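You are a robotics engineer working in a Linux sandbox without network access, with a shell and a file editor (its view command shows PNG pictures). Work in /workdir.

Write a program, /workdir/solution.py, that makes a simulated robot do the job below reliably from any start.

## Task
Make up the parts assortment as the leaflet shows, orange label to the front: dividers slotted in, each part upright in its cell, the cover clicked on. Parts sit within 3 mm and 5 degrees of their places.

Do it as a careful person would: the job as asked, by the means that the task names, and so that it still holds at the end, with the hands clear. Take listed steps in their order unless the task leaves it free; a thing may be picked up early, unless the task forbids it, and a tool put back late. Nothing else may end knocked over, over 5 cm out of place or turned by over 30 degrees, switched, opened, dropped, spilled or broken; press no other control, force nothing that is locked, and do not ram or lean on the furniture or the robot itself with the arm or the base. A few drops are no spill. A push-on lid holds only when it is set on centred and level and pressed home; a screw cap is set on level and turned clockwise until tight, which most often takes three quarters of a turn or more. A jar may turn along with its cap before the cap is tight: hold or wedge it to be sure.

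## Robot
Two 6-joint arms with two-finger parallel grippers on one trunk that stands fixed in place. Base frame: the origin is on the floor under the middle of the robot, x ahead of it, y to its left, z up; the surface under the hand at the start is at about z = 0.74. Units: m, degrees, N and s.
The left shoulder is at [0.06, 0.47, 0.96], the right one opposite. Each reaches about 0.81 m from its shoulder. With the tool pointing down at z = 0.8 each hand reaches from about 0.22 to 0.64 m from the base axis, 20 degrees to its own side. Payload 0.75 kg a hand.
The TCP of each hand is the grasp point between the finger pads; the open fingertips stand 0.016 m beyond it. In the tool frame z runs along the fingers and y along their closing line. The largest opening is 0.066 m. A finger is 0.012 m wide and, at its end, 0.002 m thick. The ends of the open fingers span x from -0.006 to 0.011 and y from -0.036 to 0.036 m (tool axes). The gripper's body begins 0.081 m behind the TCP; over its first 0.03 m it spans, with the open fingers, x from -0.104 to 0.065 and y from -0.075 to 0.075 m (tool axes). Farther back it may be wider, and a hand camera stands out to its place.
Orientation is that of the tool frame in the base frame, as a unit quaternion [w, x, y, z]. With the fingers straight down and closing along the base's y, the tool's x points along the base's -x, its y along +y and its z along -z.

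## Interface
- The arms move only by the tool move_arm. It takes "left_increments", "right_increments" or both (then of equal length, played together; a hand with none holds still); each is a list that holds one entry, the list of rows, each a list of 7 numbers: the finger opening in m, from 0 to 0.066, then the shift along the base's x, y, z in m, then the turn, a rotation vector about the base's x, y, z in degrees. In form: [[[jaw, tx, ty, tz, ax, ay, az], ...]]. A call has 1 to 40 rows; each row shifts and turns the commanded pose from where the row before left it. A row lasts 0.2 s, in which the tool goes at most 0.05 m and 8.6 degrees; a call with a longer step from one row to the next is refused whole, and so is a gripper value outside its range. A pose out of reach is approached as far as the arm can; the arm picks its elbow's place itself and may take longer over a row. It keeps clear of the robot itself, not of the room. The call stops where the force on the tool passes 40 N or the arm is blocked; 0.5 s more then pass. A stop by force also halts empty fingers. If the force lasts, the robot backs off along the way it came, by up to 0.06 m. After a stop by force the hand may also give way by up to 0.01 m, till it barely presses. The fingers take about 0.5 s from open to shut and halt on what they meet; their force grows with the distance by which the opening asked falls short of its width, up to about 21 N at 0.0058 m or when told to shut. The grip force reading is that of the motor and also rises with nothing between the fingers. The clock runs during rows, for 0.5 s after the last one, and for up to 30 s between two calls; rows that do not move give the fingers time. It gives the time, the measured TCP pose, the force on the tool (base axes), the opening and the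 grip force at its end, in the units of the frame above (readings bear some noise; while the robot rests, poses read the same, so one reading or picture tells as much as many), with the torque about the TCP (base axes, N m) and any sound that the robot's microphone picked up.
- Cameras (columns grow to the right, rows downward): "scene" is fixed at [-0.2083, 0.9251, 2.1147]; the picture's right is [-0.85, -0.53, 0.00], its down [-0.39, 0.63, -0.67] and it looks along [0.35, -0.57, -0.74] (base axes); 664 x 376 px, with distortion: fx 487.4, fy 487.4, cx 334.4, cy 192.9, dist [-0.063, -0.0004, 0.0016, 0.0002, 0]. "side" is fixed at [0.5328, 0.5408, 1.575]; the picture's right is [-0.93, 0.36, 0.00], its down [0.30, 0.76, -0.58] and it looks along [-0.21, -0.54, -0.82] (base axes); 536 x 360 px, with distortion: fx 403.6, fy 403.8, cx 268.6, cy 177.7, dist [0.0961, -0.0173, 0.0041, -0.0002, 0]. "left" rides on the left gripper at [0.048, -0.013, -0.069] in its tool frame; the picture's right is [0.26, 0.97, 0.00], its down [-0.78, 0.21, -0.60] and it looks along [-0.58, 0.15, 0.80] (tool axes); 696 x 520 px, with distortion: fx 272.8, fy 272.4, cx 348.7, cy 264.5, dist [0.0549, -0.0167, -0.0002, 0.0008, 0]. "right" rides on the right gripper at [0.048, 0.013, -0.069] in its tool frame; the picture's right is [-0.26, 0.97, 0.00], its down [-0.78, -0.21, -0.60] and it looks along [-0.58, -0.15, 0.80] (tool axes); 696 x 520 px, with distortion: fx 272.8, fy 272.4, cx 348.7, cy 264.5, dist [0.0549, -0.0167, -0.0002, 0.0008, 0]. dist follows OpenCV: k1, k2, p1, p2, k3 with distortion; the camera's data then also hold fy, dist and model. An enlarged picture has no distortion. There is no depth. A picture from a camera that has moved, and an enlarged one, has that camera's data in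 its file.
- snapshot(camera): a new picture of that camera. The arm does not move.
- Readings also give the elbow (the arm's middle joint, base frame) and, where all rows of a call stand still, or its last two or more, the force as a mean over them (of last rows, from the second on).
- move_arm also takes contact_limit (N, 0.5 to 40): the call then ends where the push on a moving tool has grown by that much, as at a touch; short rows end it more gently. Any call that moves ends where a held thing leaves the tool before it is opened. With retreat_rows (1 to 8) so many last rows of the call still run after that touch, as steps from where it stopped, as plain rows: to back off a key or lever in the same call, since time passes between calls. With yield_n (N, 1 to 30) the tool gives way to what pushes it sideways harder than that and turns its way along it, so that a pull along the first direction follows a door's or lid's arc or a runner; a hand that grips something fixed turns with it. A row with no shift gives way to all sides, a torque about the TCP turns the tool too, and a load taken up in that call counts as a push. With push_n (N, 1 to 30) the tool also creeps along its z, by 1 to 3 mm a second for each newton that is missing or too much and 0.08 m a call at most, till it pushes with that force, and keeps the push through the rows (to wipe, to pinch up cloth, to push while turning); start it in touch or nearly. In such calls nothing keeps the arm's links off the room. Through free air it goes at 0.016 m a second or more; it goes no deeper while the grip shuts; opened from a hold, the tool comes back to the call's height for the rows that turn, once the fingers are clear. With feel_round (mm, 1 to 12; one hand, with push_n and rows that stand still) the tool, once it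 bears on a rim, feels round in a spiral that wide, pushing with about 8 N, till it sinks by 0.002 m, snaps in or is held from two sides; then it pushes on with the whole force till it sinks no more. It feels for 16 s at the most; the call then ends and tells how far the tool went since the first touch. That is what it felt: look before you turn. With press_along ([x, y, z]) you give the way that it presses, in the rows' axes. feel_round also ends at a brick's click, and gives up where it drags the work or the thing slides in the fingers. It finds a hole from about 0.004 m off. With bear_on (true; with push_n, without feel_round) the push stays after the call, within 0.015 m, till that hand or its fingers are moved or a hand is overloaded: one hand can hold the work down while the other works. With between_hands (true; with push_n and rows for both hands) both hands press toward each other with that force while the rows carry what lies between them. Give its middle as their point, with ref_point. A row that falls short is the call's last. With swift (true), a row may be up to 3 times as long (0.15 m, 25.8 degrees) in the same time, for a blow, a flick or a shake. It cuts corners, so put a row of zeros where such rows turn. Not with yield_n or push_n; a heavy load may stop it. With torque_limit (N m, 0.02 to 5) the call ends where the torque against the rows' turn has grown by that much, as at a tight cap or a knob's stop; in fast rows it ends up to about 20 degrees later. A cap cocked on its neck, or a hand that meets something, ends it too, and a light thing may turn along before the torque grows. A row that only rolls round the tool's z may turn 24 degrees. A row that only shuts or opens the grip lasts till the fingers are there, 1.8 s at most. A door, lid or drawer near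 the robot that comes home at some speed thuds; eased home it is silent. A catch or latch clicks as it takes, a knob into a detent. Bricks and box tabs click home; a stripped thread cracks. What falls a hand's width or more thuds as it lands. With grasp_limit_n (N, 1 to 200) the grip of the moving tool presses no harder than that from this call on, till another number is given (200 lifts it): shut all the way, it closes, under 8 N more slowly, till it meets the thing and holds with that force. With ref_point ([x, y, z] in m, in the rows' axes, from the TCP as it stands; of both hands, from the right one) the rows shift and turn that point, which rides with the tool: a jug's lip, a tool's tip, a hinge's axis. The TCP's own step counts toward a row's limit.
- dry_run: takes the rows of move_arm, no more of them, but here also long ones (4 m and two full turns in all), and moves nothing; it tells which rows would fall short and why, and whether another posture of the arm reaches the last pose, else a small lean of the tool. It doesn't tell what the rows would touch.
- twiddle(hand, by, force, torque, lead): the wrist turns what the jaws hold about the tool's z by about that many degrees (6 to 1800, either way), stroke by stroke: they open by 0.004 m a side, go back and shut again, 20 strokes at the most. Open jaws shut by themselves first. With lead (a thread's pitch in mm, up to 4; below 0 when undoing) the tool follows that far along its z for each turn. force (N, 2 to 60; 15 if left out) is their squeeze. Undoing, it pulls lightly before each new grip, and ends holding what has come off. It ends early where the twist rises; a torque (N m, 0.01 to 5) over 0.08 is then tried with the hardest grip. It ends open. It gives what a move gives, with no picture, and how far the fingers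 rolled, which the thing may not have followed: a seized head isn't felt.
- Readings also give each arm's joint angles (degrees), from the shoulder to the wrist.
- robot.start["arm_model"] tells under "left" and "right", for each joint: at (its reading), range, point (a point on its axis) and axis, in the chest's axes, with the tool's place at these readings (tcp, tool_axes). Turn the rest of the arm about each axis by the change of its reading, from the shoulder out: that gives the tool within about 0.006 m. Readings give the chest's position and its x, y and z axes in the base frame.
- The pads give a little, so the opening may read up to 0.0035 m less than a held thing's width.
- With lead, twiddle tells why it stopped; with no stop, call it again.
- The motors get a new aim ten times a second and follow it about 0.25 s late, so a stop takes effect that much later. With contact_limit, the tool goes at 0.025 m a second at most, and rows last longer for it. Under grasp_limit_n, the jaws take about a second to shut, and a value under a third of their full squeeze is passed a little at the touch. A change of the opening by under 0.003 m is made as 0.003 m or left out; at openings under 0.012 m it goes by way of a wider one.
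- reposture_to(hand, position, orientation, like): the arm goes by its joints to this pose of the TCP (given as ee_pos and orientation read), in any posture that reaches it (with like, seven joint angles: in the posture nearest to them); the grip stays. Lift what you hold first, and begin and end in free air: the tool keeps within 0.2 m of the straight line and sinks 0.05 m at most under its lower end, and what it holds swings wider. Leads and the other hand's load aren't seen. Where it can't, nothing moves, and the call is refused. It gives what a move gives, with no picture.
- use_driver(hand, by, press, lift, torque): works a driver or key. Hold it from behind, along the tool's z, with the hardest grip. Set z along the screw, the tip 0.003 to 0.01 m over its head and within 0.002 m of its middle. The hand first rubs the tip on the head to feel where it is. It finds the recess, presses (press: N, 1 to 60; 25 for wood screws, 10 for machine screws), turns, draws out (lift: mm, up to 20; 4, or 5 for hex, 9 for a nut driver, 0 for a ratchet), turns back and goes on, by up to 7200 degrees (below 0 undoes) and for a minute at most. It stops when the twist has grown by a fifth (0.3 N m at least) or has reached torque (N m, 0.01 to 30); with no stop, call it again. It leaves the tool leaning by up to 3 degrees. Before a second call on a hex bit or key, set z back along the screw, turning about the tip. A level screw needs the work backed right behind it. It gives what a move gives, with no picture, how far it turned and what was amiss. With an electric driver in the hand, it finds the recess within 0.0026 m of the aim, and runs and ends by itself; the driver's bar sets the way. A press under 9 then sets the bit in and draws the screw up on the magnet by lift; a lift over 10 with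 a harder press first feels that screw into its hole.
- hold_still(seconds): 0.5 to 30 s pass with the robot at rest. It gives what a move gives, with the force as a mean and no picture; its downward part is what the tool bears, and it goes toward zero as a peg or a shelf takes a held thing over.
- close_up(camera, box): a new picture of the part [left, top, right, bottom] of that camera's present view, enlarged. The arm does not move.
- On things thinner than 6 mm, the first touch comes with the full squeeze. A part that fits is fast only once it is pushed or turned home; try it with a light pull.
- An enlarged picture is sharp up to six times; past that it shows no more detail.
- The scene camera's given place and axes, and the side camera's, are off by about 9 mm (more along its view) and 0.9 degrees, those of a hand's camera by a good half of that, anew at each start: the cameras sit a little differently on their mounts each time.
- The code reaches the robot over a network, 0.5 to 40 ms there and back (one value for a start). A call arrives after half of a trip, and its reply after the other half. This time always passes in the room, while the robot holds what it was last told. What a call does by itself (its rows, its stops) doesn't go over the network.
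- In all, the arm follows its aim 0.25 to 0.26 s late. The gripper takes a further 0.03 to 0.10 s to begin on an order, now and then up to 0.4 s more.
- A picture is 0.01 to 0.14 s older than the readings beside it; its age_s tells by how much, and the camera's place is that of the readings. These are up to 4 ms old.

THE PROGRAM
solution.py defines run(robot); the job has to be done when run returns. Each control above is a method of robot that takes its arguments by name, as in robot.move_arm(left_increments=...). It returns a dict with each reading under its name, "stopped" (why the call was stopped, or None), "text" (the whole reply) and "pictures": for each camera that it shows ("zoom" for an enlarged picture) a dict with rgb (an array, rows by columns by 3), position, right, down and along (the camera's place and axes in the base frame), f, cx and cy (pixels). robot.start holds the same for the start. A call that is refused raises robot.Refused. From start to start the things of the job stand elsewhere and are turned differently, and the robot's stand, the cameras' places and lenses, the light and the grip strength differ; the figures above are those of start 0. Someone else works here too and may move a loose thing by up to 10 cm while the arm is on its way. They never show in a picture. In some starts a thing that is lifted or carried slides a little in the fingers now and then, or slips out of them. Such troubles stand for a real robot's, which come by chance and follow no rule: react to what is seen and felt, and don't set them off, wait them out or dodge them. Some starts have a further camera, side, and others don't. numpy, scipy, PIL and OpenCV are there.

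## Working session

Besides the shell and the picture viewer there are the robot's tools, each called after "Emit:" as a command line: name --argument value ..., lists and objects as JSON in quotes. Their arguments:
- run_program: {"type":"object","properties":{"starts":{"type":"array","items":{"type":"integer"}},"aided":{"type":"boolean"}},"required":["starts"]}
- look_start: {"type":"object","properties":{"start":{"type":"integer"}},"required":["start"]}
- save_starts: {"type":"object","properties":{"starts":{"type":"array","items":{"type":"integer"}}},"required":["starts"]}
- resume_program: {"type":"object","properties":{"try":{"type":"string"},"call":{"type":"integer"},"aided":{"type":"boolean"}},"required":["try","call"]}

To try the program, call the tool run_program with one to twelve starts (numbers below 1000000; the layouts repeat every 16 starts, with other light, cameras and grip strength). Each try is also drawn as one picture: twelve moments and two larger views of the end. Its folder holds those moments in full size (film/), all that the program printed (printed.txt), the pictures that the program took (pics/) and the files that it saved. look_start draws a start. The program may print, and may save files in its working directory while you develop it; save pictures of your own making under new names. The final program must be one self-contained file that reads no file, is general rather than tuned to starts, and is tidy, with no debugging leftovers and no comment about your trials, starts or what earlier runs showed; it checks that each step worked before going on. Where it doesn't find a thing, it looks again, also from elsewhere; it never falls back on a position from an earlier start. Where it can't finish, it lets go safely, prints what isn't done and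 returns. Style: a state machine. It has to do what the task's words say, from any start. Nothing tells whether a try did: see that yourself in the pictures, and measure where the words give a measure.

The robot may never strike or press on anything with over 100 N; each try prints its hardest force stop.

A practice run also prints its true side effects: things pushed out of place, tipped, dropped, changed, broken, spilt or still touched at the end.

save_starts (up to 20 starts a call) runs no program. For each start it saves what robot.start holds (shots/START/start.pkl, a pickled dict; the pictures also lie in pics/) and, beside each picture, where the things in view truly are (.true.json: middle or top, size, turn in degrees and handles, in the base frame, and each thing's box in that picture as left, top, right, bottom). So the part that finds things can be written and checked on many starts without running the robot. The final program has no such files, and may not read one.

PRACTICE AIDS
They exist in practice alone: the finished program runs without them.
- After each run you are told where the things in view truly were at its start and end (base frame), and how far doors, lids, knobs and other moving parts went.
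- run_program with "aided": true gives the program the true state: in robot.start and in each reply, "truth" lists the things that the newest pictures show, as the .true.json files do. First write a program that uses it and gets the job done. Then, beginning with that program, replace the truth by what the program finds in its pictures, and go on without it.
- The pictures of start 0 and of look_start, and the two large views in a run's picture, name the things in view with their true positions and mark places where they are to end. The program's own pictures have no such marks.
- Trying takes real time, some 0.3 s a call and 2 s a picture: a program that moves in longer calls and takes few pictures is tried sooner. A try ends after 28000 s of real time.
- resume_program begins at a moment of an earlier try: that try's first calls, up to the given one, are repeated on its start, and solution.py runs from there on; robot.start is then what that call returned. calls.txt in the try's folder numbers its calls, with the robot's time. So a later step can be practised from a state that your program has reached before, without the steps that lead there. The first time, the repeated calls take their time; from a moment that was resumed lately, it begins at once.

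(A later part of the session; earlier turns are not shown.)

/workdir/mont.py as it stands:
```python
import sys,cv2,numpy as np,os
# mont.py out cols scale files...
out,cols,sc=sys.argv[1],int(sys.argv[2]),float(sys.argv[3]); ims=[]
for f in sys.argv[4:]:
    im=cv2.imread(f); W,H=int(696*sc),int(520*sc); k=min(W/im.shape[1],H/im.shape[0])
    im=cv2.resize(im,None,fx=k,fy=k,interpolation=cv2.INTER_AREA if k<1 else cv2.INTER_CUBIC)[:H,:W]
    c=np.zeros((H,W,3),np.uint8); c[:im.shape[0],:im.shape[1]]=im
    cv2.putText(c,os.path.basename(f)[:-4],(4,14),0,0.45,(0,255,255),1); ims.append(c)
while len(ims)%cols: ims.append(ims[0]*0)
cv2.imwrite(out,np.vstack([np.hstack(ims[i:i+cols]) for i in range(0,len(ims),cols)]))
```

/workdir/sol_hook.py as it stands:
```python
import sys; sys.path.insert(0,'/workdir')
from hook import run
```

Emit:
run_program --starts '[84,85,86,87,88,89,90,91,92,93,94,95]'

```text
start 84: the program ran to its end; ended at 771 s after 532 calls; force stops 0; side effects: none; picture: runs/043_start84/film.png
truly, at the start (base frame, m): grey assortment case middle [0.561, -0.028, 0.752], turned -95.0 degrees; long white divider middle [0.329, -0.282, 0.754], turned -105.0 degrees; long white divider middle [0.36, -0.291, 0.754], turned -105.0 degrees; short orange divider middle [0.392, -0.3, 0.754], turned -105.0 degrees; short orange divider middle [0.424, -0.309, 0.754], turned -105.0 degrees; silver capacitor middle [0.341, 0.046, 0.763], turned 165.0 degrees; red wire spool middle [0.423, -0.055, 0.758], turned -176.0 degrees; yellow transformer middle [0.455, 0.188, 0.759], turned 171.0 degrees; green pilot lamp middle [0.376, 0.381, 0.761], turned 96.0 degrees; copper choke middle [0.304, -0.145, 0.758], turned 133.0 degrees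; pink capacitor middle [0.517, 0.128, 0.761], turned -72.0 degrees; gold heat sink middle [0.378, 0.272, 0.757], turned -98.0 degrees; cream rheostat middle [0.492, 0.297, 0.763], turned 97.0 degrees; fluted black knob middle [0.374, 0.135, 0.757], turned -171.0 degrees; clear cover middle [0.546, -0.336, 0.775], turned -90.0 degrees; divider stand middle [0.376, -0.295, 0.745], turned -105.0 degrees
truly, at the end (base frame, m): grey assortment case middle [0.344, -0.013, 0.752], turned -91.0 degrees; long white divider middle [0.37, -0.013, 0.754], turned -91.0 degrees; long white divider middle [0.319, -0.013, 0.754], turned -91.0 degrees; short orange divider middle [0.344, -0.04, 0.754], turned 179.0 degrees; short orange divider middle [0.345, 0.015, 0.754], turned 179.0 degrees; silver capacitor middle [0.396, 0.041, 0.767], turned 89.0 degrees; red wire spool middle [0.396, -0.013, 0.762], turned -101.0 degrees; yellow transformer middle [0.395, -0.067, 0.763], turned 89.0 degrees; green pilot lamp middle [0.345, 0.042, 0.765], turned 65.0 degrees; copper choke middle [0.344, -0.012, 0.762], turned -138.0 degrees; pink capacitor middle [0.342, -0.067, 0.765], turned -91.0 degrees; gold heat sink middle [0.294, 0.042, 0.761], turned -91.0 degrees; cream rheostat middle [0.294, -0.012, 0.767], turned -24.0 degrees; fluted black knob middle [0.292, -0.067, 0.761], turned -171.0 degrees; clear cover middle [0.344, -0.013, 0.788], turned -91.0 degrees; divider stand middle [0.371, -0.294, 0.745], turned -106.0 degrees
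The assortment is made up.

start 85: the program ran to its end; ended at 846 s after 593 calls; force stops 0; side effects: none; picture: runs/043_start85/film.png
truly, at the start (base frame, m): grey assortment case middle [0.508, 0.024, 0.752], turned -95.0 degrees; long white divider middle [0.284, -0.168, 0.754], turned -97.0 degrees; long white divider middle [0.317, -0.172, 0.754], turned -97.0 degrees; short orange divider middle [0.349, -0.176, 0.754], turned -97.0 degrees; short orange divider middle [0.382, -0.181, 0.754], turned -97.0 degrees; silver capacitor middle [0.319, 0.053, 0.763], turned -175.0 degrees; red wire spool middle [0.295, 0.284, 0.758], turned -126.0 degrees; yellow transformer middle [0.334, 0.166, 0.759], turned 21.0 degrees; green pilot lamp middle [0.388, 0.428, 0.761], turned 176.0 degrees; copper choke middle [0.327, 0.366, 0.758], turned 58.0 degrees; pink capacitor middle [0.375, 0.071, 0.761], turned 74.0 degrees; gold heat sink middle [0.61, 0.379, 0.757], turned 67.0 degrees; cream rheostat middle [0.716, 0.27, 0.763], turned 128.0 degrees; fluted black knob middle [0.624, 0.168, 0.757], turned 150.0 degrees; clear cover middle [0.552, -0.26, 0.775], turned -107.0 degrees; divider stand middle [0.333, -0.174, 0.745], turned -97.0 degrees
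truly, at the end (base frame, m): grey assortment case middle [0.351, 0.031, 0.752], turned -87.0 degrees; long white divider middle [0.377, 0.033, 0.754], turned -87.0 degrees; long white divider middle [0.326, 0.03, 0.754], turned -87.0 degrees; short orange divider middle [0.353, 0.004, 0.754], turned -177.0 degrees; short orange divider middle [0.35, 0.059, 0.754], turned -176.0 degrees; silver capacitor middle [0.399, 0.089, 0.767], turned -87.0 degrees; red wire spool middle [0.402, 0.036, 0.762], turned -138.0 degrees; yellow transformer middle [0.405, -0.02, 0.763], turned -87.0 degrees; green pilot lamp middle [0.348, 0.087, 0.765], turned 138.0 degrees; copper choke middle [0.352, 0.032, 0.762], turned 31.0 degrees; pink capacitor middle [0.355, -0.023, 0.765], turned 92.0 degrees; gold heat sink middle [0.296, 0.083, 0.761], turned 93.0 degrees; cream rheostat middle [0.299, 0.029, 0.767], turned -164.0 degrees; fluted black knob middle [0.303, -0.027, 0.761], turned 150.0 degrees; clear cover middle [0.351, 0.031, 0.788], turned -86.0 degrees; divider stand middle [0.328, -0.174, 0.745], turned -98.0 degrees
The assortment is made up.

start 86: the program ran to its end; ended at 958 s after 667 calls; force stops 0; side effects: none; picture: runs/043_start86/film.png
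truly, at the start (base frame, m): grey assortment case middle [0.403, -0.131, 0.752], turned 62.0 degrees; long white divider middle [0.316, -0.371, 0.754], turned -83.0 degrees; long white divider middle [0.348, -0.367, 0.754], turned -83.0 degrees; short orange divider middle [0.381, -0.362, 0.754], turned -83.0 degrees; short orange divider middle [0.414, -0.358, 0.754], turned -83.0 degrees; silver capacitor middle [0.564, 0.003, 0.763], turned 92.0 degrees; red wire spool middle [0.592, -0.189, 0.758], turned -115.0 degrees; yellow transformer middle [0.569, -0.079, 0.759], turned -98.0 degrees; green pilot lamp middle [0.31, 0.255, 0.761], turned -24.0 degrees; copper choke middle [0.491, 0.304, 0.758], turned 120.0 degrees; pink capacitor middle [0.328, 0.184, 0.761], turned -167.0 degrees; gold heat sink middle [0.727, 0.202, 0.757], turned 114.0 degrees; cream rheostat middle [0.3, 0.033, 0.763], turned 134.0 degrees; fluted black knob middle [0.57, 0.153, 0.757], turned 97.0 degrees; clear cover middle [0.547, -0.358, 0.775], turned -92.0 degrees; divider stand middle [0.365, -0.365, 0.745], turned -83.0 degrees
truly, at the end (base frame, m): grey assortment case middle [0.339, -0.008, 0.752], turned -89.0 degrees; long white divider middle [0.364, -0.007, 0.754], turned -89.0 degrees; long white divider middle [0.314, -0.008, 0.754], turned -89.0 degrees; short orange divider middle [0.339, -0.035, 0.754], turned -179.0 degrees; short orange divider middle [0.339, 0.02, 0.754], turned -179.0 degrees; silver capacitor middle [0.389, 0.049, 0.767], turned 90.0 degrees; red wire spool middle [0.39, -0.007, 0.762], turned -97.0 degrees; yellow transformer middle [0.39, -0.062, 0.763], turned -89.0 degrees; green pilot lamp middle [0.338, 0.047, 0.765], turned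 23.0 degrees; copper choke middle [0.339, -0.008, 0.762], turned 91.0 degrees; pink capacitor middle [0.339, -0.062, 0.765], turned -90.0 degrees; gold heat sink middle [0.286, 0.046, 0.761], turned -89.0 degrees; cream rheostat middle [0.288, -0.008, 0.767], turned 61.0 degrees; fluted black knob middle [0.289, -0.063, 0.761], turned 125.0 degrees; clear cover middle [0.339, -0.008, 0.788], turned -89.0 degrees; divider stand middle [0.366, -0.365, 0.745], turned -83.0 degrees
The assortment is made up.

start 87: the program ran to its end; ended at 843 s after 569 calls; force stops 0; side effects: none; picture: runs/043_start87/film.png
truly, at the start (base frame, m): grey assortment case middle [0.545, 0.048, 0.752], turned -90.0 degrees; long white divider middle [0.391, -0.223, 0.754], turned -86.0 degrees; long white divider middle [0.424, -0.221, 0.754], turned -86.0 degrees; short orange divider middle [0.456, -0.219, 0.754], turned -86.0 degrees; short orange divider middle [0.489, -0.217, 0.754], turned -86.0 degrees; silver capacitor middle [0.745, 0.364, 0.763], turned -167.0 degrees; red wire spool middle [0.533, 0.354, 0.758], turned 142.0 degrees; yellow transformer middle [0.568, 0.195, 0.759], turned 143.0 degrees; green pilot lamp middle [0.505, 0.287, 0.761], turned 154.0 degrees; copper choke middle [0.393, -0.084, 0.758], turned -32.0 degrees; pink capacitor middle [0.348, 0.077, 0.761], turned -39.0 degrees; gold heat sink middle [0.399, 0.364, 0.757], turned 89.0 degrees; cream rheostat middle [0.386, 0.236, 0.763], turned 43.0 degrees; fluted black knob middle [0.648, 0.393, 0.757], turned -162.0 degrees; clear cover middle [0.64, -0.248, 0.775], turned -156.0 degrees; divider stand middle [0.44, -0.22, 0.745], turned -86.0 degrees
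truly, at the end (base frame, m): grey assortment case middle [0.393, -0.003, 0.752], turned -90.0 degrees; long white divider middle [0.419, -0.002, 0.754], turned -90.0 degrees; long white divider middle [0.368, -0.003, 0.754], turned -90.0 degrees; short orange divider middle [0.394, -0.031, 0.754], turned -179.0 degrees; short orange divider middle [0.393, 0.024, 0.754], turned -180.0 degrees; silver capacitor middle [0.443, 0.053, 0.767], turned 91.0 degrees; red wire spool middle [0.443, -0.003, 0.762], turned 95.0 degrees; yellow transformer middle [0.443, -0.058, 0.763], turned 90.0 degrees; green pilot lamp middle [0.392, 0.051, 0.765], turned 146.0 degrees; copper choke middle [0.393, -0.003, 0.762], turned -74.0 degrees; pink capacitor middle [0.394, -0.059, 0.765], turned 90.0 degrees; gold heat sink middle [0.341, 0.052, 0.761], turned 90.0 degrees; cream rheostat middle [0.342, -0.004, 0.767], turned 32.0 degrees; fluted black knob middle [0.341, -0.058, 0.761], turned 167.0 degrees; clear cover middle [0.393, -0.003, 0.788], turned -90.0 degrees; divider stand middle [0.429, -0.223, 0.745], turned -86.0 degrees
The assortment is made up.

start 88: the program ran to its end; ended at 755 s after 525 calls; force stops 0; side effects: none; picture: runs/043_start88/film.png
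truly, at the start (base frame, m): grey assortment case middle [0.408, 0.044, 0.752], turned -164.0 degrees; long white divider middle [0.311, -0.247, 0.754], turned -60.0 degrees; long white divider middle [0.339, -0.23, 0.754], turned -60.0 degrees; short orange divider middle [0.368, -0.214, 0.754], turned -60.0 degrees; short orange divider middle [0.397, -0.198, 0.754], turned -60.0 degrees; silver capacitor middle [0.522, 0.373, 0.763], turned -165.0 degrees; red wire spool middle [0.562, 0.084, 0.758], turned -51.0 degrees; yellow transformer middle [0.46, 0.393, 0.759], turned 101.0 degrees; green pilot lamp middle [0.328, 0.466, 0.761], turned 52.0 degrees; copper choke middle [0.601, 0.156, 0.758], turned 102.0 degrees; pink capacitor middle [0.567, 0.238, 0.761], turned 104.0 degrees; gold heat sink middle [0.398, 0.299, 0.757], turned -146.0 degrees; cream rheostat middle [0.605, 0.344, 0.763], turned 144.0 degrees; fluted black knob middle [0.571, -0.012, 0.757], turned 88.0 degrees; clear cover middle [0.542, -0.229, 0.775], turned -84.0 degrees; divider stand middle [0.354, -0.222, 0.745], turned -60.0 degrees
truly, at the end (base frame, m): grey assortment case middle [0.344, -0.003, 0.752], turned -91.0 degrees; long white divider middle [0.369, -0.004, 0.754], turned -91.0 degrees; long white divider middle [0.318, -0.003, 0.754], turned -91.0 degrees; short orange divider middle [0.343, -0.03, 0.754], turned 179.0 degrees; short orange divider middle [0.345, 0.024, 0.754], turned 179.0 degrees; silver capacitor middle [0.397, 0.051, 0.767], turned 90.0 degrees; red wire spool middle [0.394, -0.004, 0.762], turned -38.0 degrees; yellow transformer middle [0.393, -0.059, 0.763], turned 90.0 degrees; green pilot lamp middle [0.344, 0.052, 0.765], turned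 5.0 degrees; copper choke middle [0.344, -0.003, 0.762], turned 88.0 degrees; pink capacitor middle [0.342, -0.059, 0.765], turned 90.0 degrees; gold heat sink middle [0.293, 0.053, 0.761], turned -91.0 degrees; cream rheostat middle [0.293, -0.002, 0.767], turned -156.0 degrees; fluted black knob middle [0.293, -0.059, 0.761], turned -162.0 degrees; clear cover middle [0.344, -0.003, 0.788], turned -91.0 degrees; divider stand middle [0.346, -0.226, 0.745], turned -60.0 degrees
The assortment is made up.

start 89: the program ran to its end; ended at 741 s after 449 calls; force stops 0; side effects: none; picture: runs/043_start89/film.png
truly, at the start (base frame, m): grey assortment case middle [0.536, -0.085, 0.752], turned 104.0 degrees; long white divider middle [0.323, -0.349, 0.754], turned -63.0 degrees; long white divider middle [0.353, -0.334, 0.754], turned -63.0 degrees; short orange divider middle [0.382, -0.319, 0.754], turned -63.0 degrees; short orange divider middle [0.412, -0.304, 0.754], turned -63.0 degrees; silver capacitor middle [0.398, 0.136, 0.763], turned -128.0 degrees; red wire spool middle [0.331, 0.163, 0.758], turned -117.0 degrees; yellow transformer middle [0.541, 0.393, 0.759], turned 138.0 degrees; green pilot lamp middle [0.59, 0.236, 0.761], turned -65.0 degrees; copper choke middle [0.594, 0.168, 0.758], turned 55.0 degrees; pink capacitor middle [0.54, 0.07, 0.761], turned 9.0 degrees; gold heat sink middle [0.305, 0.093, 0.757], turned 100.0 degrees; cream rheostat middle [0.468, 0.347, 0.763], turned -23.0 degrees; fluted black knob middle [0.423, 0.226, 0.757], turned 36.0 degrees; clear cover middle [0.562, -0.33, 0.775], turned -89.0 degrees; divider stand middle [0.368, -0.326, 0.745], turned -63.0 degrees
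truly, at the end (base frame, m): grey assortment case middle [0.337, 0.003, 0.752], turned -89.0 degrees; long white divider middle [0.362, 0.004, 0.754], turned -88.0 degrees; long white divider middle [0.311, 0.003, 0.754], turned 92.0 degrees; short orange divider middle [0.337, -0.025, 0.754], turned -179.0 degrees; short orange divider middle [0.335, 0.031, 0.754], turned -178.0 degrees; silver capacitor middle [0.4, 0.138, 0.763], turned -128.0 degrees; red wire spool middle [0.388, 0.006, 0.762], turned -118.0 degrees; yellow transformer middle [0.387, -0.049, 0.763], turned 92.0 degrees; green pilot lamp middle [0.59, 0.236, 0.761], turned -65.0 degrees; copper choke middle [0.594, 0.168, 0.758], turned 55.0 degrees; pink capacitor middle [0.54, 0.07, 0.761], turned 9.0 degrees; gold heat sink middle [0.321, 0.264, 0.757], turned 150.0 degrees; cream rheostat middle [0.468, 0.347, 0.763], turned -23.0 degrees; fluted black knob middle [0.423, 0.226, 0.757], turned 36.0 degrees; clear cover middle [0.562, -0.33, 0.775], turned -89.0 degrees; divider stand middle [0.363, -0.329, 0.745], turned -63.0 degrees
Stopped because the silver capacitor could not be brought to its place.
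Not done: silver capacitor, pink capacitor, copper choke, green lamp, gold heat sink, cream rheostat, black knob, cover

start 90: the program ran to its end; ended at 768 s after 539 calls; force stops 0; side effects: none; picture: runs/043_start90/film.png
truly, at the start (base frame, m): grey assortment case middle [0.45, -0.103, 0.752], turned -86.0 degrees; long white divider middle [0.32, -0.349, 0.754], turned -73.0 degrees; long white divider middle [0.352, -0.339, 0.754], turned -73.0 degrees; short orange divider middle [0.383, -0.329, 0.754], turned -73.0 degrees; short orange divider middle [0.415, -0.32, 0.754], turned -73.0 degrees; silver capacitor middle [0.486, 0.128, 0.763], turned -64.0 degrees; red wire spool middle [0.311, 0.24, 0.758], turned 133.0 degrees; yellow transformer middle [0.567, 0.036, 0.759], turned -22.0 degrees; green pilot lamp middle [0.444, 0.037, 0.761], turned -52.0 degrees; copper choke middle [0.392, 0.374, 0.758], turned 10.0 degrees; pink capacitor middle [0.418, 0.157, 0.761], turned -98.0 degrees; gold heat sink middle [0.316, 0.02, 0.757], turned -146.0 degrees; cream rheostat middle [0.491, 0.237, 0.763], turned 61.0 degrees; fluted black knob middle [0.621, 0.246, 0.757], turned 24.0 degrees; clear cover middle [0.538, -0.313, 0.775], turned -89.0 degrees; divider stand middle [0.368, -0.334, 0.745], turned -73.0 degrees
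truly, at the end (base frame, m): grey assortment case middle [0.344, -0.006, 0.752], turned -91.0 degrees; long white divider middle [0.37, -0.007, 0.754], turned -91.0 degrees; long white divider middle [0.319, -0.006, 0.754], turned -91.0 degrees; short orange divider middle [0.344, -0.034, 0.754], turned 179.0 degrees; short orange divider middle [0.345, 0.021, 0.754], turned 179.0 degrees; silver capacitor middle [0.396, 0.049, 0.767], turned -90.0 degrees; red wire spool middle [0.395, -0.009, 0.762], turned 88.0 degrees; yellow transformer middle [0.395, -0.061, 0.763], turned -90.0 degrees; green pilot lamp middle [0.345, 0.049, 0.765], turned -9.0 degrees; copper choke middle [0.345, -0.007, 0.762], turned -19.0 degrees; pink capacitor middle [0.345, -0.062, 0.765], turned -91.0 degrees; gold heat sink middle [0.294, 0.049, 0.761], turned -91.0 degrees; cream rheostat middle [0.293, -0.005, 0.767], turned -45.0 degrees; fluted black knob middle [0.292, -0.061, 0.761], turned -7.0 degrees; clear cover middle [0.344, -0.006, 0.788], turned -91.0 degrees; divider stand middle [0.367, -0.334, 0.745], turned -73.0 degrees
The assortment is made up.

start 91: the program ran to its end; ended at 806 s after 583 calls; force stops 0; side effects: none; picture: runs/043_start91/film.png
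truly, at the start (base frame, m): grey assortment case middle [0.475, 0.03, 0.752], turned -90.0 degrees; long white divider middle [0.333, -0.237, 0.754], turned -61.0 degrees; long white divider middle [0.362, -0.221, 0.754], turned -61.0 degrees; short orange divider middle [0.391, -0.206, 0.754], turned -61.0 degrees; short orange divider middle [0.42, -0.19, 0.754], turned -61.0 degrees; silver capacitor middle [0.341, 0.21, 0.763], turned -71.0 degrees; red wire spool middle [0.44, 0.316, 0.758], turned -60.0 degrees; yellow transformer middle [0.384, 0.488, 0.759], turned -16.0 degrees; green pilot lamp middle [0.614, 0.305, 0.761], turned -47.0 degrees; copper choke middle [0.479, 0.197, 0.758], turned -99.0 degrees; pink capacitor middle [0.326, 0.004, 0.761], turned 74.0 degrees; gold heat sink middle [0.455, 0.4, 0.757], turned 19.0 degrees; cream rheostat middle [0.616, 0.141, 0.763], turned 43.0 degrees; fluted black knob middle [0.612, -0.013, 0.757], turned 83.0 degrees; clear cover middle [0.588, -0.25, 0.775], turned -75.0 degrees; divider stand middle [0.376, -0.214, 0.745], turned -61.0 degrees
truly, at the end (base frame, m): grey assortment case middle [0.343, -0.004, 0.752], turned -85.0 degrees; long white divider middle [0.369, -0.002, 0.754], turned -86.0 degrees; long white divider middle [0.318, -0.006, 0.754], turned -85.0 degrees; short orange divider middle [0.346, -0.031, 0.754], turned -176.0 degrees; short orange divider middle [0.341, 0.023, 0.754], turned -175.0 degrees; silver capacitor middle [0.389, 0.055, 0.767], turned -87.0 degrees; red wire spool middle [0.393, -0.001, 0.762], turned -55.0 degrees; yellow transformer middle [0.398, -0.055, 0.763], turned -85.0 degrees; green pilot lamp middle [0.339, 0.051, 0.765], turned -60.0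 degrees; copper choke middle [0.344, -0.004, 0.762], turned -96.0 degrees; pink capacitor middle [0.347, -0.059, 0.765], turned 94.0 degrees; gold heat sink middle [0.288, 0.046, 0.761], turned 94.0 degrees; cream rheostat middle [0.292, -0.008, 0.767], turned -56.0 degrees; fluted black knob middle [0.297, -0.063, 0.761], turned 46.0 degrees; clear cover middle [0.343, -0.004, 0.788], turned -85.0 degrees; divider stand middle [0.367, -0.219, 0.745], turned -62.0 degrees
The assortment is made up.

start 92: the program ran to its end; ended at 859 s after 604 calls; force stops 0; side effects: none; picture: runs/043_start92/film.png
truly, at the start (base frame, m): grey assortment case middle [0.5, -0.096, 0.752], turned -169.0 degrees; long white divider middle [0.297, -0.305, 0.754], turned -102.0 degrees; long white divider middle [0.329, -0.312, 0.754], turned -102.0 degrees; short orange divider middle [0.362, -0.319, 0.754], turned -102.0 degrees; short orange divider middle [0.394, -0.326, 0.754], turned -102.0 degrees; silver capacitor middle [0.433, 0.092, 0.763], turned -116.0 degrees; red wire spool middle [0.55, 0.05, 0.758], turned -56.0 degrees; yellow transformer middle [0.337, 0.018, 0.759], turned -128.0 degrees; green pilot lamp middle [0.425, 0.159, 0.761], turned 154.0 degrees; copper choke middle [0.301, 0.329, 0.758], turned -123.0 degrees; pink capacitor middle [0.505, 0.153, 0.761], turned -124.0 degrees; gold heat sink middle [0.612, 0.221, 0.757], turned -96.0 degrees; cream rheostat middle [0.655, 0.325, 0.763], turned 134.0 degrees; fluted black knob middle [0.431, 0.283, 0.757], turned 55.0 degrees; clear cover middle [0.576, -0.307, 0.775], turned -88.0 degrees; divider stand middle [0.346, -0.315, 0.745], turned -102.0 degrees
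truly, at the end (base frame, m): grey assortment case middle [0.349, -0.033, 0.752], turned -92.0 degrees; long white divider middle [0.375, -0.034, 0.754], turned -92.0 degrees; long white divider middle [0.324, -0.032, 0.754], turned -92.0 degrees; short orange divider middle [0.348, -0.06, 0.754], turned 178.0 degrees; short orange divider middle [0.35, -0.005, 0.754], turned 179.0 degrees; silver capacitor middle [0.402, 0.019, 0.767], turned -91.0 degrees; red wire spool middle [0.401, -0.034, 0.762], turned -60.0 degrees; yellow transformer middle [0.397, -0.089, 0.763], turned 88.0 degrees; green pilot lamp middle [0.35, 0.023, 0.765], turned 167.0 degrees; copper choke middle [0.349, -0.033, 0.762], turned -89.0 degrees; pink capacitor middle [0.348, -0.087, 0.765], turned -92.0 degrees; gold heat sink middle [0.298, 0.025, 0.761], turned -92.0 degrees; cream rheostat middle [0.298, -0.031, 0.767], turned 5.0 degrees; fluted black knob middle [0.296, -0.086, 0.761], turned -6.0 degrees; clear cover middle [0.349, -0.033, 0.788], turned -92.0 degrees; divider stand middle [0.341, -0.315, 0.745], turned -103.0 degrees
The assortment is made up.

start 93: the program ran to its end; ended at 750 s after 512 calls; force stops 0; side effects: none; picture: runs/043_start93/film.png
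truly, at the start (base frame, m): grey assortment case middle [0.43, -0.055, 0.752], turned -136.0 degrees; long white divider middle [0.309, -0.276, 0.754], turned -102.0 degrees; long white divider middle [0.341, -0.283, 0.754], turned -102.0 degrees; short orange divider middle [0.373, -0.289, 0.754], turned -102.0 degrees; short orange divider middle [0.406, -0.296, 0.754], turned -102.0 degrees; silver capacitor middle [0.401, 0.336, 0.763], turned 60.0 degrees; red wire spool middle [0.533, 0.118, 0.758], turned 69.0 degrees; yellow transformer middle [0.614, 0.0, 0.759], turned -157.0 degrees; green pilot lamp middle [0.403, 0.201, 0.761], turned 46.0 degrees; copper choke middle [0.351, 0.265, 0.758], turned -80.0 degrees; pink capacitor middle [0.543, 0.219, 0.761], turned 164.0 degrees; gold heat sink middle [0.421, 0.108, 0.757], turned 122.0 degrees; cream rheostat middle [0.503, 0.294, 0.763], turned -52.0 degrees; fluted black knob middle [0.612, 0.125, 0.757], turned 161.0 degrees; clear cover middle [0.543, -0.35, 0.775], turned -1.0 degrees; divider stand middle [0.357, -0.286, 0.745], turned -102.0 degrees
truly, at the end (base frame, m): grey assortment case middle [0.339, -0.03, 0.752], turned -91.0 degrees; long white divider middle [0.364, -0.03, 0.754], turned -91.0 degrees; long white divider middle [0.313, -0.029, 0.754], turned -91.0 degrees; short orange divider middle [0.338, -0.057, 0.754], turned 179.0 degrees; short orange divider middle [0.339, -0.002, 0.754], turned 179.0 degrees; silver capacitor middle [0.389, 0.025, 0.767], turned 89.0 degrees; red wire spool middle [0.389, -0.03, 0.762], turned 69.0 degrees; yellow transformer middle [0.389, -0.086, 0.763], turned -91.0 degrees; green pilot lamp middle [0.339, 0.026, 0.765], turned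 45.0 degrees; copper choke middle [0.339, -0.03, 0.762], turned -36.0 degrees; pink capacitor middle [0.339, -0.084, 0.765], turned 90.0 degrees; gold heat sink middle [0.288, 0.025, 0.761], turned 89.0 degrees; cream rheostat middle [0.288, -0.029, 0.767], turned -78.0 degrees; fluted black knob middle [0.287, -0.082, 0.761], turned 113.0 degrees; clear cover middle [0.339, -0.03, 0.788], turned 89.0 degrees; divider stand middle [0.358, -0.286, 0.745], turned -102.0 degrees
The assortment is made up.

start 94: the program ran to its end; ended at 896 s after 607 calls; force stops 0; side effects: none; picture: runs/043_start94/film.png
truly, at the start (base frame, m): grey assortment case middle [0.471, 0.081, 0.752], turned 180.0 degrees; long white divider middle [0.324, -0.195, 0.754], turned -95.0 degrees; long white divider middle [0.356, -0.198, 0.754], turned -95.0 degrees; short orange divider middle [0.389, -0.201, 0.754], turned -95.0 degrees; short orange divider middle [0.422, -0.204, 0.754], turned -95.0 degrees; silver capacitor middle [0.64, 0.194, 0.763], turned -82.0 degrees; red wire spool middle [0.298, 0.261, 0.758], turned 14.0 degrees; yellow transformer middle [0.524, -0.069, 0.759], turned 20.0 degrees; green pilot lamp middle [0.62, -0.072, 0.761], turned 111.0 degrees; copper choke middle [0.392, -0.078, 0.758], turned 140.0 degrees; pink capacitor middle [0.52, 0.413, 0.761], turned -106.0 degrees; gold heat sink middle [0.404, 0.3, 0.757], turned -28.0 degrees; cream rheostat middle [0.674, 0.317, 0.763], turned 168.0 degrees; fluted black knob middle [0.536, 0.225, 0.757], turned 25.0 degrees; clear cover middle [0.575, -0.218, 0.775], turned -88.0 degrees; divider stand middle [0.373, -0.199, 0.745], turned -95.0 degrees
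truly, at the end (base frame, m): grey assortment case middle [0.339, 0.011, 0.752], turned -90.0 degrees; long white divider middle [0.364, 0.011, 0.754], turned -90.0 degrees; long white divider middle [0.313, 0.011, 0.754], turned -90.0 degrees; short orange divider middle [0.339, -0.016, 0.754], turned -180.0 degrees; short orange divider middle [0.338, 0.039, 0.754], turned -180.0 degrees; silver capacitor middle [0.389, 0.067, 0.767], turned -89.0 degrees; red wire spool middle [0.389, 0.012, 0.762], turned 14.0 degrees; yellow transformer middle [0.389, -0.044, 0.763], turned 91.0 degrees; green pilot lamp middle [0.338, 0.066, 0.765], turned 130.0 degrees; copper choke middle [0.34, 0.011, 0.762], turned -143.0 degrees; pink capacitor middle [0.338, -0.044, 0.765], turned -91.0 degrees; gold heat sink middle [0.286, 0.065, 0.761], turned -90.0 degrees; cream rheostat middle [0.288, 0.011, 0.767], turned 48.0 degrees; fluted black knob middle [0.287, -0.044, 0.761], turned 57.0 degrees; clear cover middle [0.339, 0.011, 0.788], turned -90.0 degrees; divider stand middle [0.367, -0.199, 0.745], turned -96.0 degrees
The assortment is made up.

start 95: the program ran to its end; ended at 905 s after 596 calls; force stops 0; side effects: none; picture: runs/043_start95/film.png
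truly, at the start (base frame, m): grey assortment case middle [0.448, -0.135, 0.752], turned -170.0 degrees; long white divider middle [0.332, -0.419, 0.754], turned -76.0 degrees; long white divider middle [0.364, -0.411, 0.754], turned -76.0 degrees; short orange divider middle [0.396, -0.403, 0.754], turned -76.0 degrees; short orange divider middle [0.428, -0.395, 0.754], turned -76.0 degrees; silver capacitor middle [0.513, 0.249, 0.763], turned -102.0 degrees; red wire spool middle [0.625, 0.268, 0.758], turned 103.0 degrees; yellow transformer middle [0.632, 0.034, 0.759], turned 82.0 degrees; green pilot lamp middle [0.699, 0.172, 0.761], turned -13.0 degrees; copper choke middle [0.634, -0.132, 0.758], turned 102.0 degrees; pink capacitor middle [0.586, 0.096, 0.761], turned -21.0 degrees; gold heat sink middle [0.389, 0.125, 0.757], turned 83.0 degrees; cream rheostat middle [0.528, 0.008, 0.763], turned -113.0 degrees; fluted black knob middle [0.309, 0.034, 0.757], turned 18.0 degrees; clear cover middle [0.581, -0.383, 0.775], turned -81.0 degrees; divider stand middle [0.38, -0.407, 0.745], turned -76.0 degrees
truly, at the end (base frame, m): grey assortment case middle [0.34, -0.016, 0.752], turned -90.0 degrees; long white divider middle [0.366, -0.015, 0.754], turned -90.0 degrees; long white divider middle [0.314, -0.016, 0.754], turned 90.0 degrees; short orange divider middle [0.34, -0.043, 0.754], turned 0.0 degrees; short orange divider middle [0.34, 0.012, 0.754], turned 0.0 degrees; silver capacitor middle [0.391, 0.039, 0.767], turned -90.0 degrees; red wire spool middle [0.39, -0.015, 0.762], turned 77.0 degrees; yellow transformer middle [0.391, -0.071, 0.763], turned 89.0 degrees; green pilot lamp middle [0.338, 0.041, 0.765], turned 30.0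 degrees; copper choke middle [0.34, -0.015, 0.762], turned 83.0 degrees; pink capacitor middle [0.341, -0.07, 0.765], turned -90.0 degrees; gold heat sink middle [0.288, 0.038, 0.761], turned 90.0 degrees; cream rheostat middle [0.289, -0.015, 0.767], turned -29.0 degrees; fluted black knob middle [0.288, -0.071, 0.761], turned 50.0 degrees; clear cover middle [0.34, -0.016, 0.788], turned 90.0 degrees; divider stand middle [0.379, -0.407, 0.745], turned -76.0 degrees
The assortment is made up.
```

View /workdir/runs/043_start89/film.png

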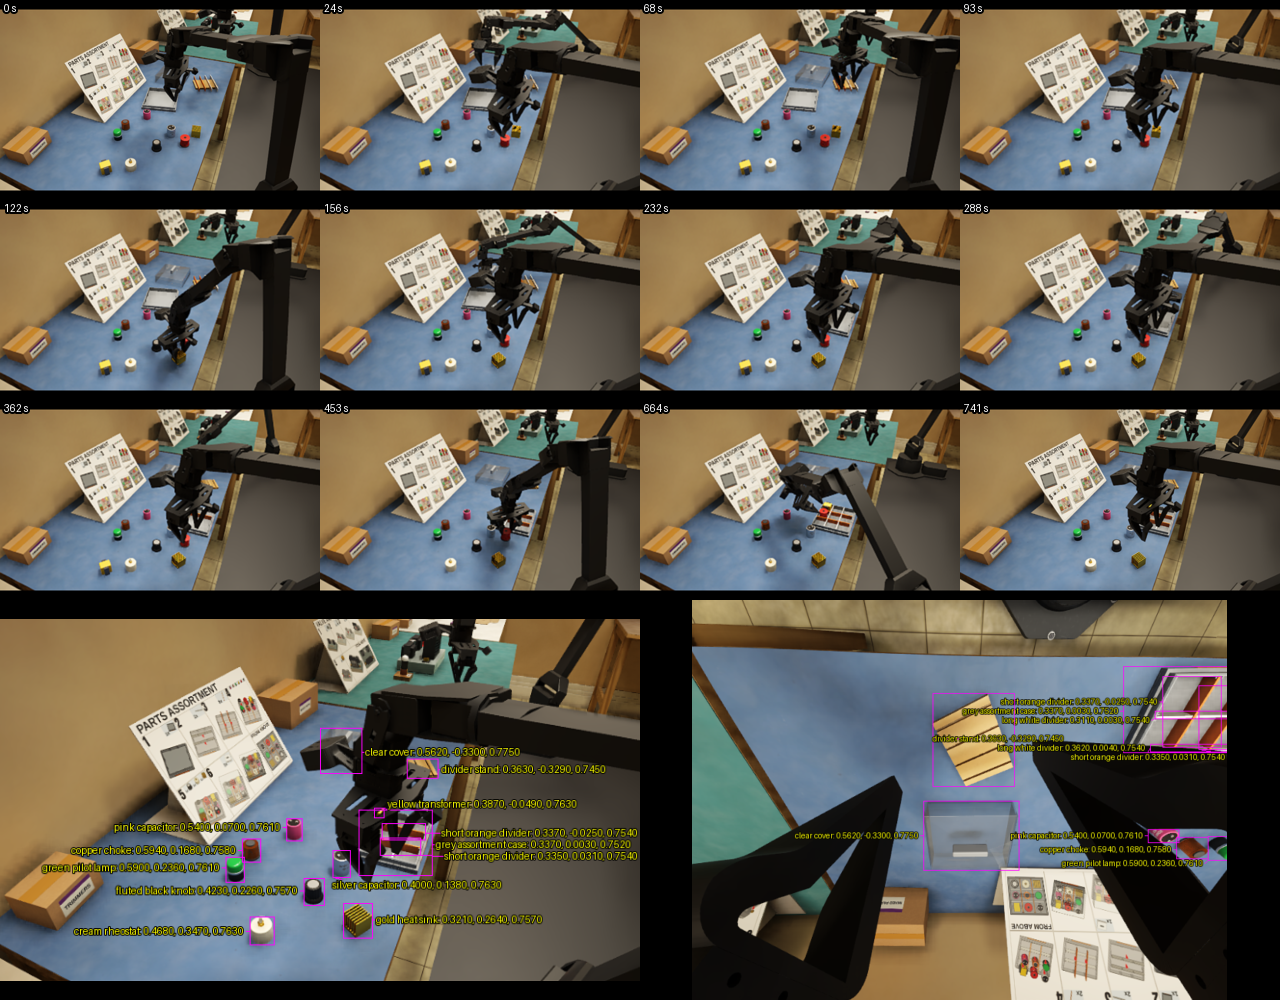

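```bash
cd /workdir; sed -n 255,275p runs/043_start89/calls.txt | cut -c1-200; ls runs/043_start89/pics | sed -n '150,400p' | grep png | tr '\n' ' ' | cut -c1-2500; grep -c "left the tool" runs/043*/calls.txt
```

```text
255 415.6 s close_up
256 417.1 s move_arm
257 418.5 s move_arm
258 420.0 s move_arm
259 421.4 s move_arm
260 422.7 s move_arm
261 422.8 s close_up
262 427.6 s move_arm
263 427.7 s close_up
264 428.2 s snapshot
265 429.8 s move_arm
266 431.4 s move_arm
267 431.4 s snapshot
268 431.8 s close_up
269 433.7 s move_arm
270 435.1 s move_arm
271 436.4 s move_arm
272 438.2 s move_arm
273 441.1 s move_arm
274 441.2 s snapshot
275 441.6 s close_up
206_right.png 207_zoom.png 208_zoom.png 212_right.png 213_zoom.png 214_zoom.png 220_right.png 221_zoom.png 224_right.png 225_zoom.png 227_zoom.png 233_right.png 236_right.png 237_zoom.png 238_zoom.png 244_right.png 245_zoom.png 246_zoom.png 251_right.png 252_zoom.png 256_right.png 257_zoom.png 259_zoom.png 263_right.png 266_right.png 267_zoom.png 268_zoom.png 279_right.png 280_zoom.png 281_zoom.png 286_right.png 287_zoom.png 291_zoom.png 293_zoom.png 299_zoom.png 301_zoom.png 302_left.png 306_left.png 307_zoom.png 313_left.png 314_zoom.png 316_zoom.png 318_zoom.png 323_zoom.png 325_zoom.png 326_left.png 328_left.png 329_zoom.png 336_left.png 337_zoom.png 339_left.png 340_zoom.png 353_left.png 354_zoom.png 356_left.png 357_zoom.png 374_left.png 375_zoom.png 377_left.png 378_zoom.png 386_left.png 387_zoom.png 390_left.png 391_zoom.png 401_left.png 402_zoom.png 404_left.png 405_zoom.png 417_left.png 418_zoom.png 420_zoom.png 422_zoom.png 433_left.png 435_zoom.png 438_left.png 439_zoom.png 441_left.png 442_zoom.png 443_left.png 445_zoom.png 448_left.png 449_zoom.png 451_left.png 452_zoom.png 454_left.png 455_zoom.png 457_left.png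 458_zoom.png 460_left.png 461_zoom.png 463_left.png 464_zoom.png 466_left.png 467_zoom.png 469_left.png 470_zoom.png 473_left.png 474_zoom.png 476_left.png 477_zoom.png 479_left.png 480_zoom.png 482_left.png 483_zoom.png 485_left.png 486_zoom.png 488_left.png 489_zoom.png 491_left.png 492_zoom.png 494_left.png 495_zoom.png 
runs/043_start84/calls.txt:0
runs/043_start85/calls.txt:0
runs/043_start86/calls.txt:0
runs/043_start87/calls.txt:0
runs/043_start88/calls.txt:0
runs/043_start89/calls.txt:0
runs/043_start90/calls.txt:0
runs/043_start91/calls.txt:0
runs/043_start92/calls.txt:0
runs/043_start93/calls.txt:0
runs/043_start94/calls.txt:0
runs/043_start95/calls.txt:0
```

```bash
cd /workdir/runs/043_start89/pics; python3 ../../../mont.py /tmp/m.png 4 0.5 417_left.png 418_zoom.png 420_zoom.png 422_zoom.png 433_left.png 435_zoom.png 438_left.png 439_zoom.png 441_left.png 442_zoom.png 443_left.png 445_zoom.png 448_left.png 449_zoom.png 451_left.png 452_zoom.png; ls | tail -30 | grep png | tr '\n' ' '; tail -70 ../calls.txt | awk '{printf "%s:%s:%s ",$1,$2,$4}'
```

```text
474_zoom.png 476_left.png 477_zoom.png 479_left.png 480_zoom.png 482_left.png 483_zoom.png 485_left.png 486_zoom.png 488_left.png 489_zoom.png 491_left.png 492_zoom.png 494_left.png 495_zoom.png 380:573.4:move_arm 381:574.8:move_arm 382:576.1:move_arm 383:577.5:move_arm 384:578.9:move_arm 385:579.8:move_arm 386:581.4:move_arm 387:583.1:move_arm 388:586.3:move_arm 389:586.3:snapshot 390:589.2:move_arm 391:589.2:close_up 392:623.1:move_arm 393:623.2:snapshot 394:623.4:close_up 395:627.3:move_arm 396:627.3:snapshot 397:627.7:close_up 398:628.0:snapshot 399:630.3:move_arm 400:630.3:close_up 401:664.3:move_arm 402:664.3:snapshot 403:664.6:close_up 404:668.1:move_arm 405:668.1:snapshot 406:668.4:close_up 407:673.6:move_arm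 408:673.6:snapshot 409:674.0:close_up 410:677.7:move_arm 411:677.7:snapshot 412:678.1:close_up 413:683.2:move_arm 414:683.2:snapshot 415:683.5:close_up 416:687.1:move_arm 417:687.1:snapshot 418:687.4:close_up 419:693.0:move_arm 420:693.0:snapshot 421:693.3:close_up 422:696.9:move_arm 423:696.9:snapshot 424:697.2:close_up 425:702.5:move_arm 426:702.6:snapshot 427:703.0:close_up 428:706.7:move_arm 429:706.8:snapshot 430:707.1:close_up 431:712.2:move_arm 432:712.2:snapshot 433:712.6:close_up 434:716.4:move_arm 435:716.4:snapshot 436:716.8:close_up 437:721.8:move_arm 438:721.9:snapshot 439:722.2:close_up 440:726.0:move_arm 441:726.0:snapshot 442:726.3:close_up 443:731.7:move_arm 444:731.7:snapshot 445:732.1:close_up 446:735.6:move_arm 447:735.7:snapshot 448:736.0:close_up 449:740.7:move_arm 
```

View /tmp/m.png

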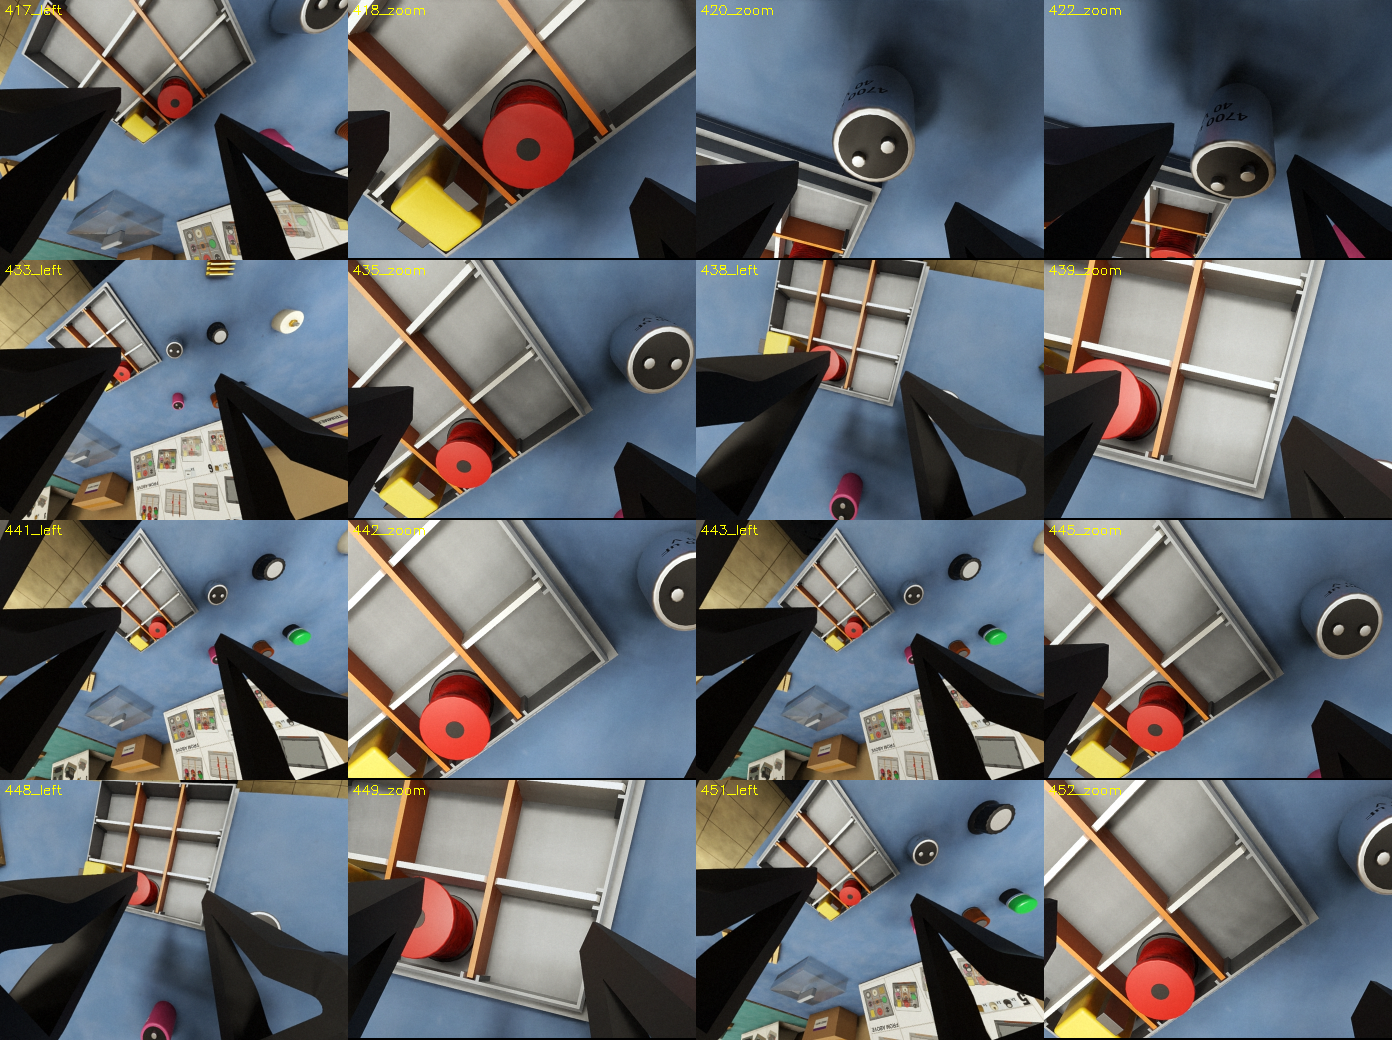

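```bash
cd /workdir; cp sol_hook.py solution.py; cat sol_resume.py; cat rec.sh; cat t46.py | head -50
```

```text
import sys; sys.path.insert(0,'/workdir')
import hook
def run(robot): hook.run(robot,lambda r: hook.restore(r).run())
grep -E "LYING|PICK|!!|search|lost|BAD|END|Error|File" runs/$1/log.txt | sed -E 's/ -> \(([-0-9.]+ [-0-9.]+) [-0-9.]+ y[-0-9.]+ / -> (\1 /; s/ d \[.*//; s/the commanded.*//; s/\(the readings.*//; s/\.[0-9]([ )])/\1/g' | cut -c1-${2:-130}
import os,sys,time,numpy as np
os.chdir('/tmp'); sys.path.insert(0,'/workdir'); import hook; os.chdir('/workdir')
M=hook.M
from multiprocessing import Pool
def one(a):
    name,x,y=a
    job=hook.restore(None,'/workdir/runs/035_start46/state/065.z'); b=job.bench
    for h in b.hands: h.load=None
    th=[t for t in b.steps if t.name.startswith(name)][0]
    for t in b.steps:
        if t.kind=='part' and t is not th: t.found=False
    out=[]; t0=time.time()
    for hd in range(0,360,45):
        th.T=M.resting(th.shape,M.turn(2,hd)@M.turn(1,90),x,y); th.found=th.upset=True; th.base=None
        p=b.plan_aside(th); k='U'
        if not p: p=b.plan_aside(th,lying=True); k='L'
        out.append('%s%.0f'%(k,p.cost) if p else '--')
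    return '%s %.2f %.2f: '%a+' '.join(out)+' %.0fs'%(time.time()-t0)
if __name__=='__main__':
    job=hook.restore(None,'/workdir/runs/035_start46/state/065.z'); print(hook.ps(job.case.T),hook.ps(job.bench.cover.T),hook.ps(job.bench.stand.T))
    with Pool(2) as p: print('\n'.join(p.map(one,[(n,x,y) for n in('copper','yellow') for x,y in((.3,.3),(.45,.3),(.6,.3),(.55,.1),(.62,0),(.3,.45))],1)))
```

Emit:
run_program --starts '[89]'

```text
start 89: the program ran to its end; ended at 769 s after 512 calls; force stops 0; side effects: none; picture: runs/044_start89/film.png
truly, at the start (base frame, m): grey assortment case middle [0.536, -0.085, 0.752], turned 104.0 degrees; long white divider middle [0.323, -0.349, 0.754], turned -63.0 degrees; long white divider middle [0.353, -0.334, 0.754], turned -63.0 degrees; short orange divider middle [0.382, -0.319, 0.754], turned -63.0 degrees; short orange divider middle [0.412, -0.304, 0.754], turned -63.0 degrees; silver capacitor middle [0.398, 0.136, 0.763], turned -128.0 degrees; red wire spool middle [0.331, 0.163, 0.758], turned -117.0 degrees; yellow transformer middle [0.541, 0.393, 0.759], turned 138.0 degrees; green pilot lamp middle [0.59, 0.236, 0.761], turned -65.0 degrees; copper choke middle [0.594, 0.168, 0.758], turned 55.0 degrees; pink capacitor middle [0.54, 0.07, 0.761], turned 9.0 degrees; gold heat sink middle [0.305, 0.093, 0.757], turned 100.0 degrees; cream rheostat middle [0.468, 0.347, 0.763], turned -23.0 degrees; fluted black knob middle [0.423, 0.226, 0.757], turned 36.0 degrees; clear cover middle [0.562, -0.33, 0.775], turned -89.0 degrees; divider stand middle [0.368, -0.326, 0.745], turned -63.0 degrees
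truly, at the end (base frame, m): grey assortment case middle [0.337, 0.006, 0.752], turned -89.0 degrees; long white divider middle [0.363, 0.006, 0.754], turned -89.0 degrees; long white divider middle [0.312, 0.005, 0.754], turned 91.0 degrees; short orange divider middle [0.338, -0.022, 0.754], turned -179.0 degrees; short orange divider middle [0.337, 0.034, 0.754], turned -179.0 degrees; silver capacitor middle [0.387, 0.062, 0.767], turned -88.0 degrees; red wire spool middle [0.389, 0.006, 0.762], turned -116.0 degrees; yellow transformer middle [0.39, -0.048, 0.763], turned 92.0 degrees; green pilot lamp middle [0.335, 0.061, 0.765], turned -84.0 degrees; copper choke middle [0.338, 0.006, 0.762], turned 42.0 degrees; pink capacitor middle [0.337, -0.049, 0.765], turned -89.0 degrees; gold heat sink middle [0.284, 0.059, 0.761], turned -89.0 degrees; cream rheostat middle [0.286, 0.004, 0.767], turned -50.0 degrees; fluted black knob middle [0.287, -0.051, 0.761], turned 36.0 degrees; clear cover middle [0.337, 0.006, 0.788], turned -89.0 degrees; divider stand middle [0.366, -0.328, 0.745], turned -63.0 degrees
The assortment is made up.
```

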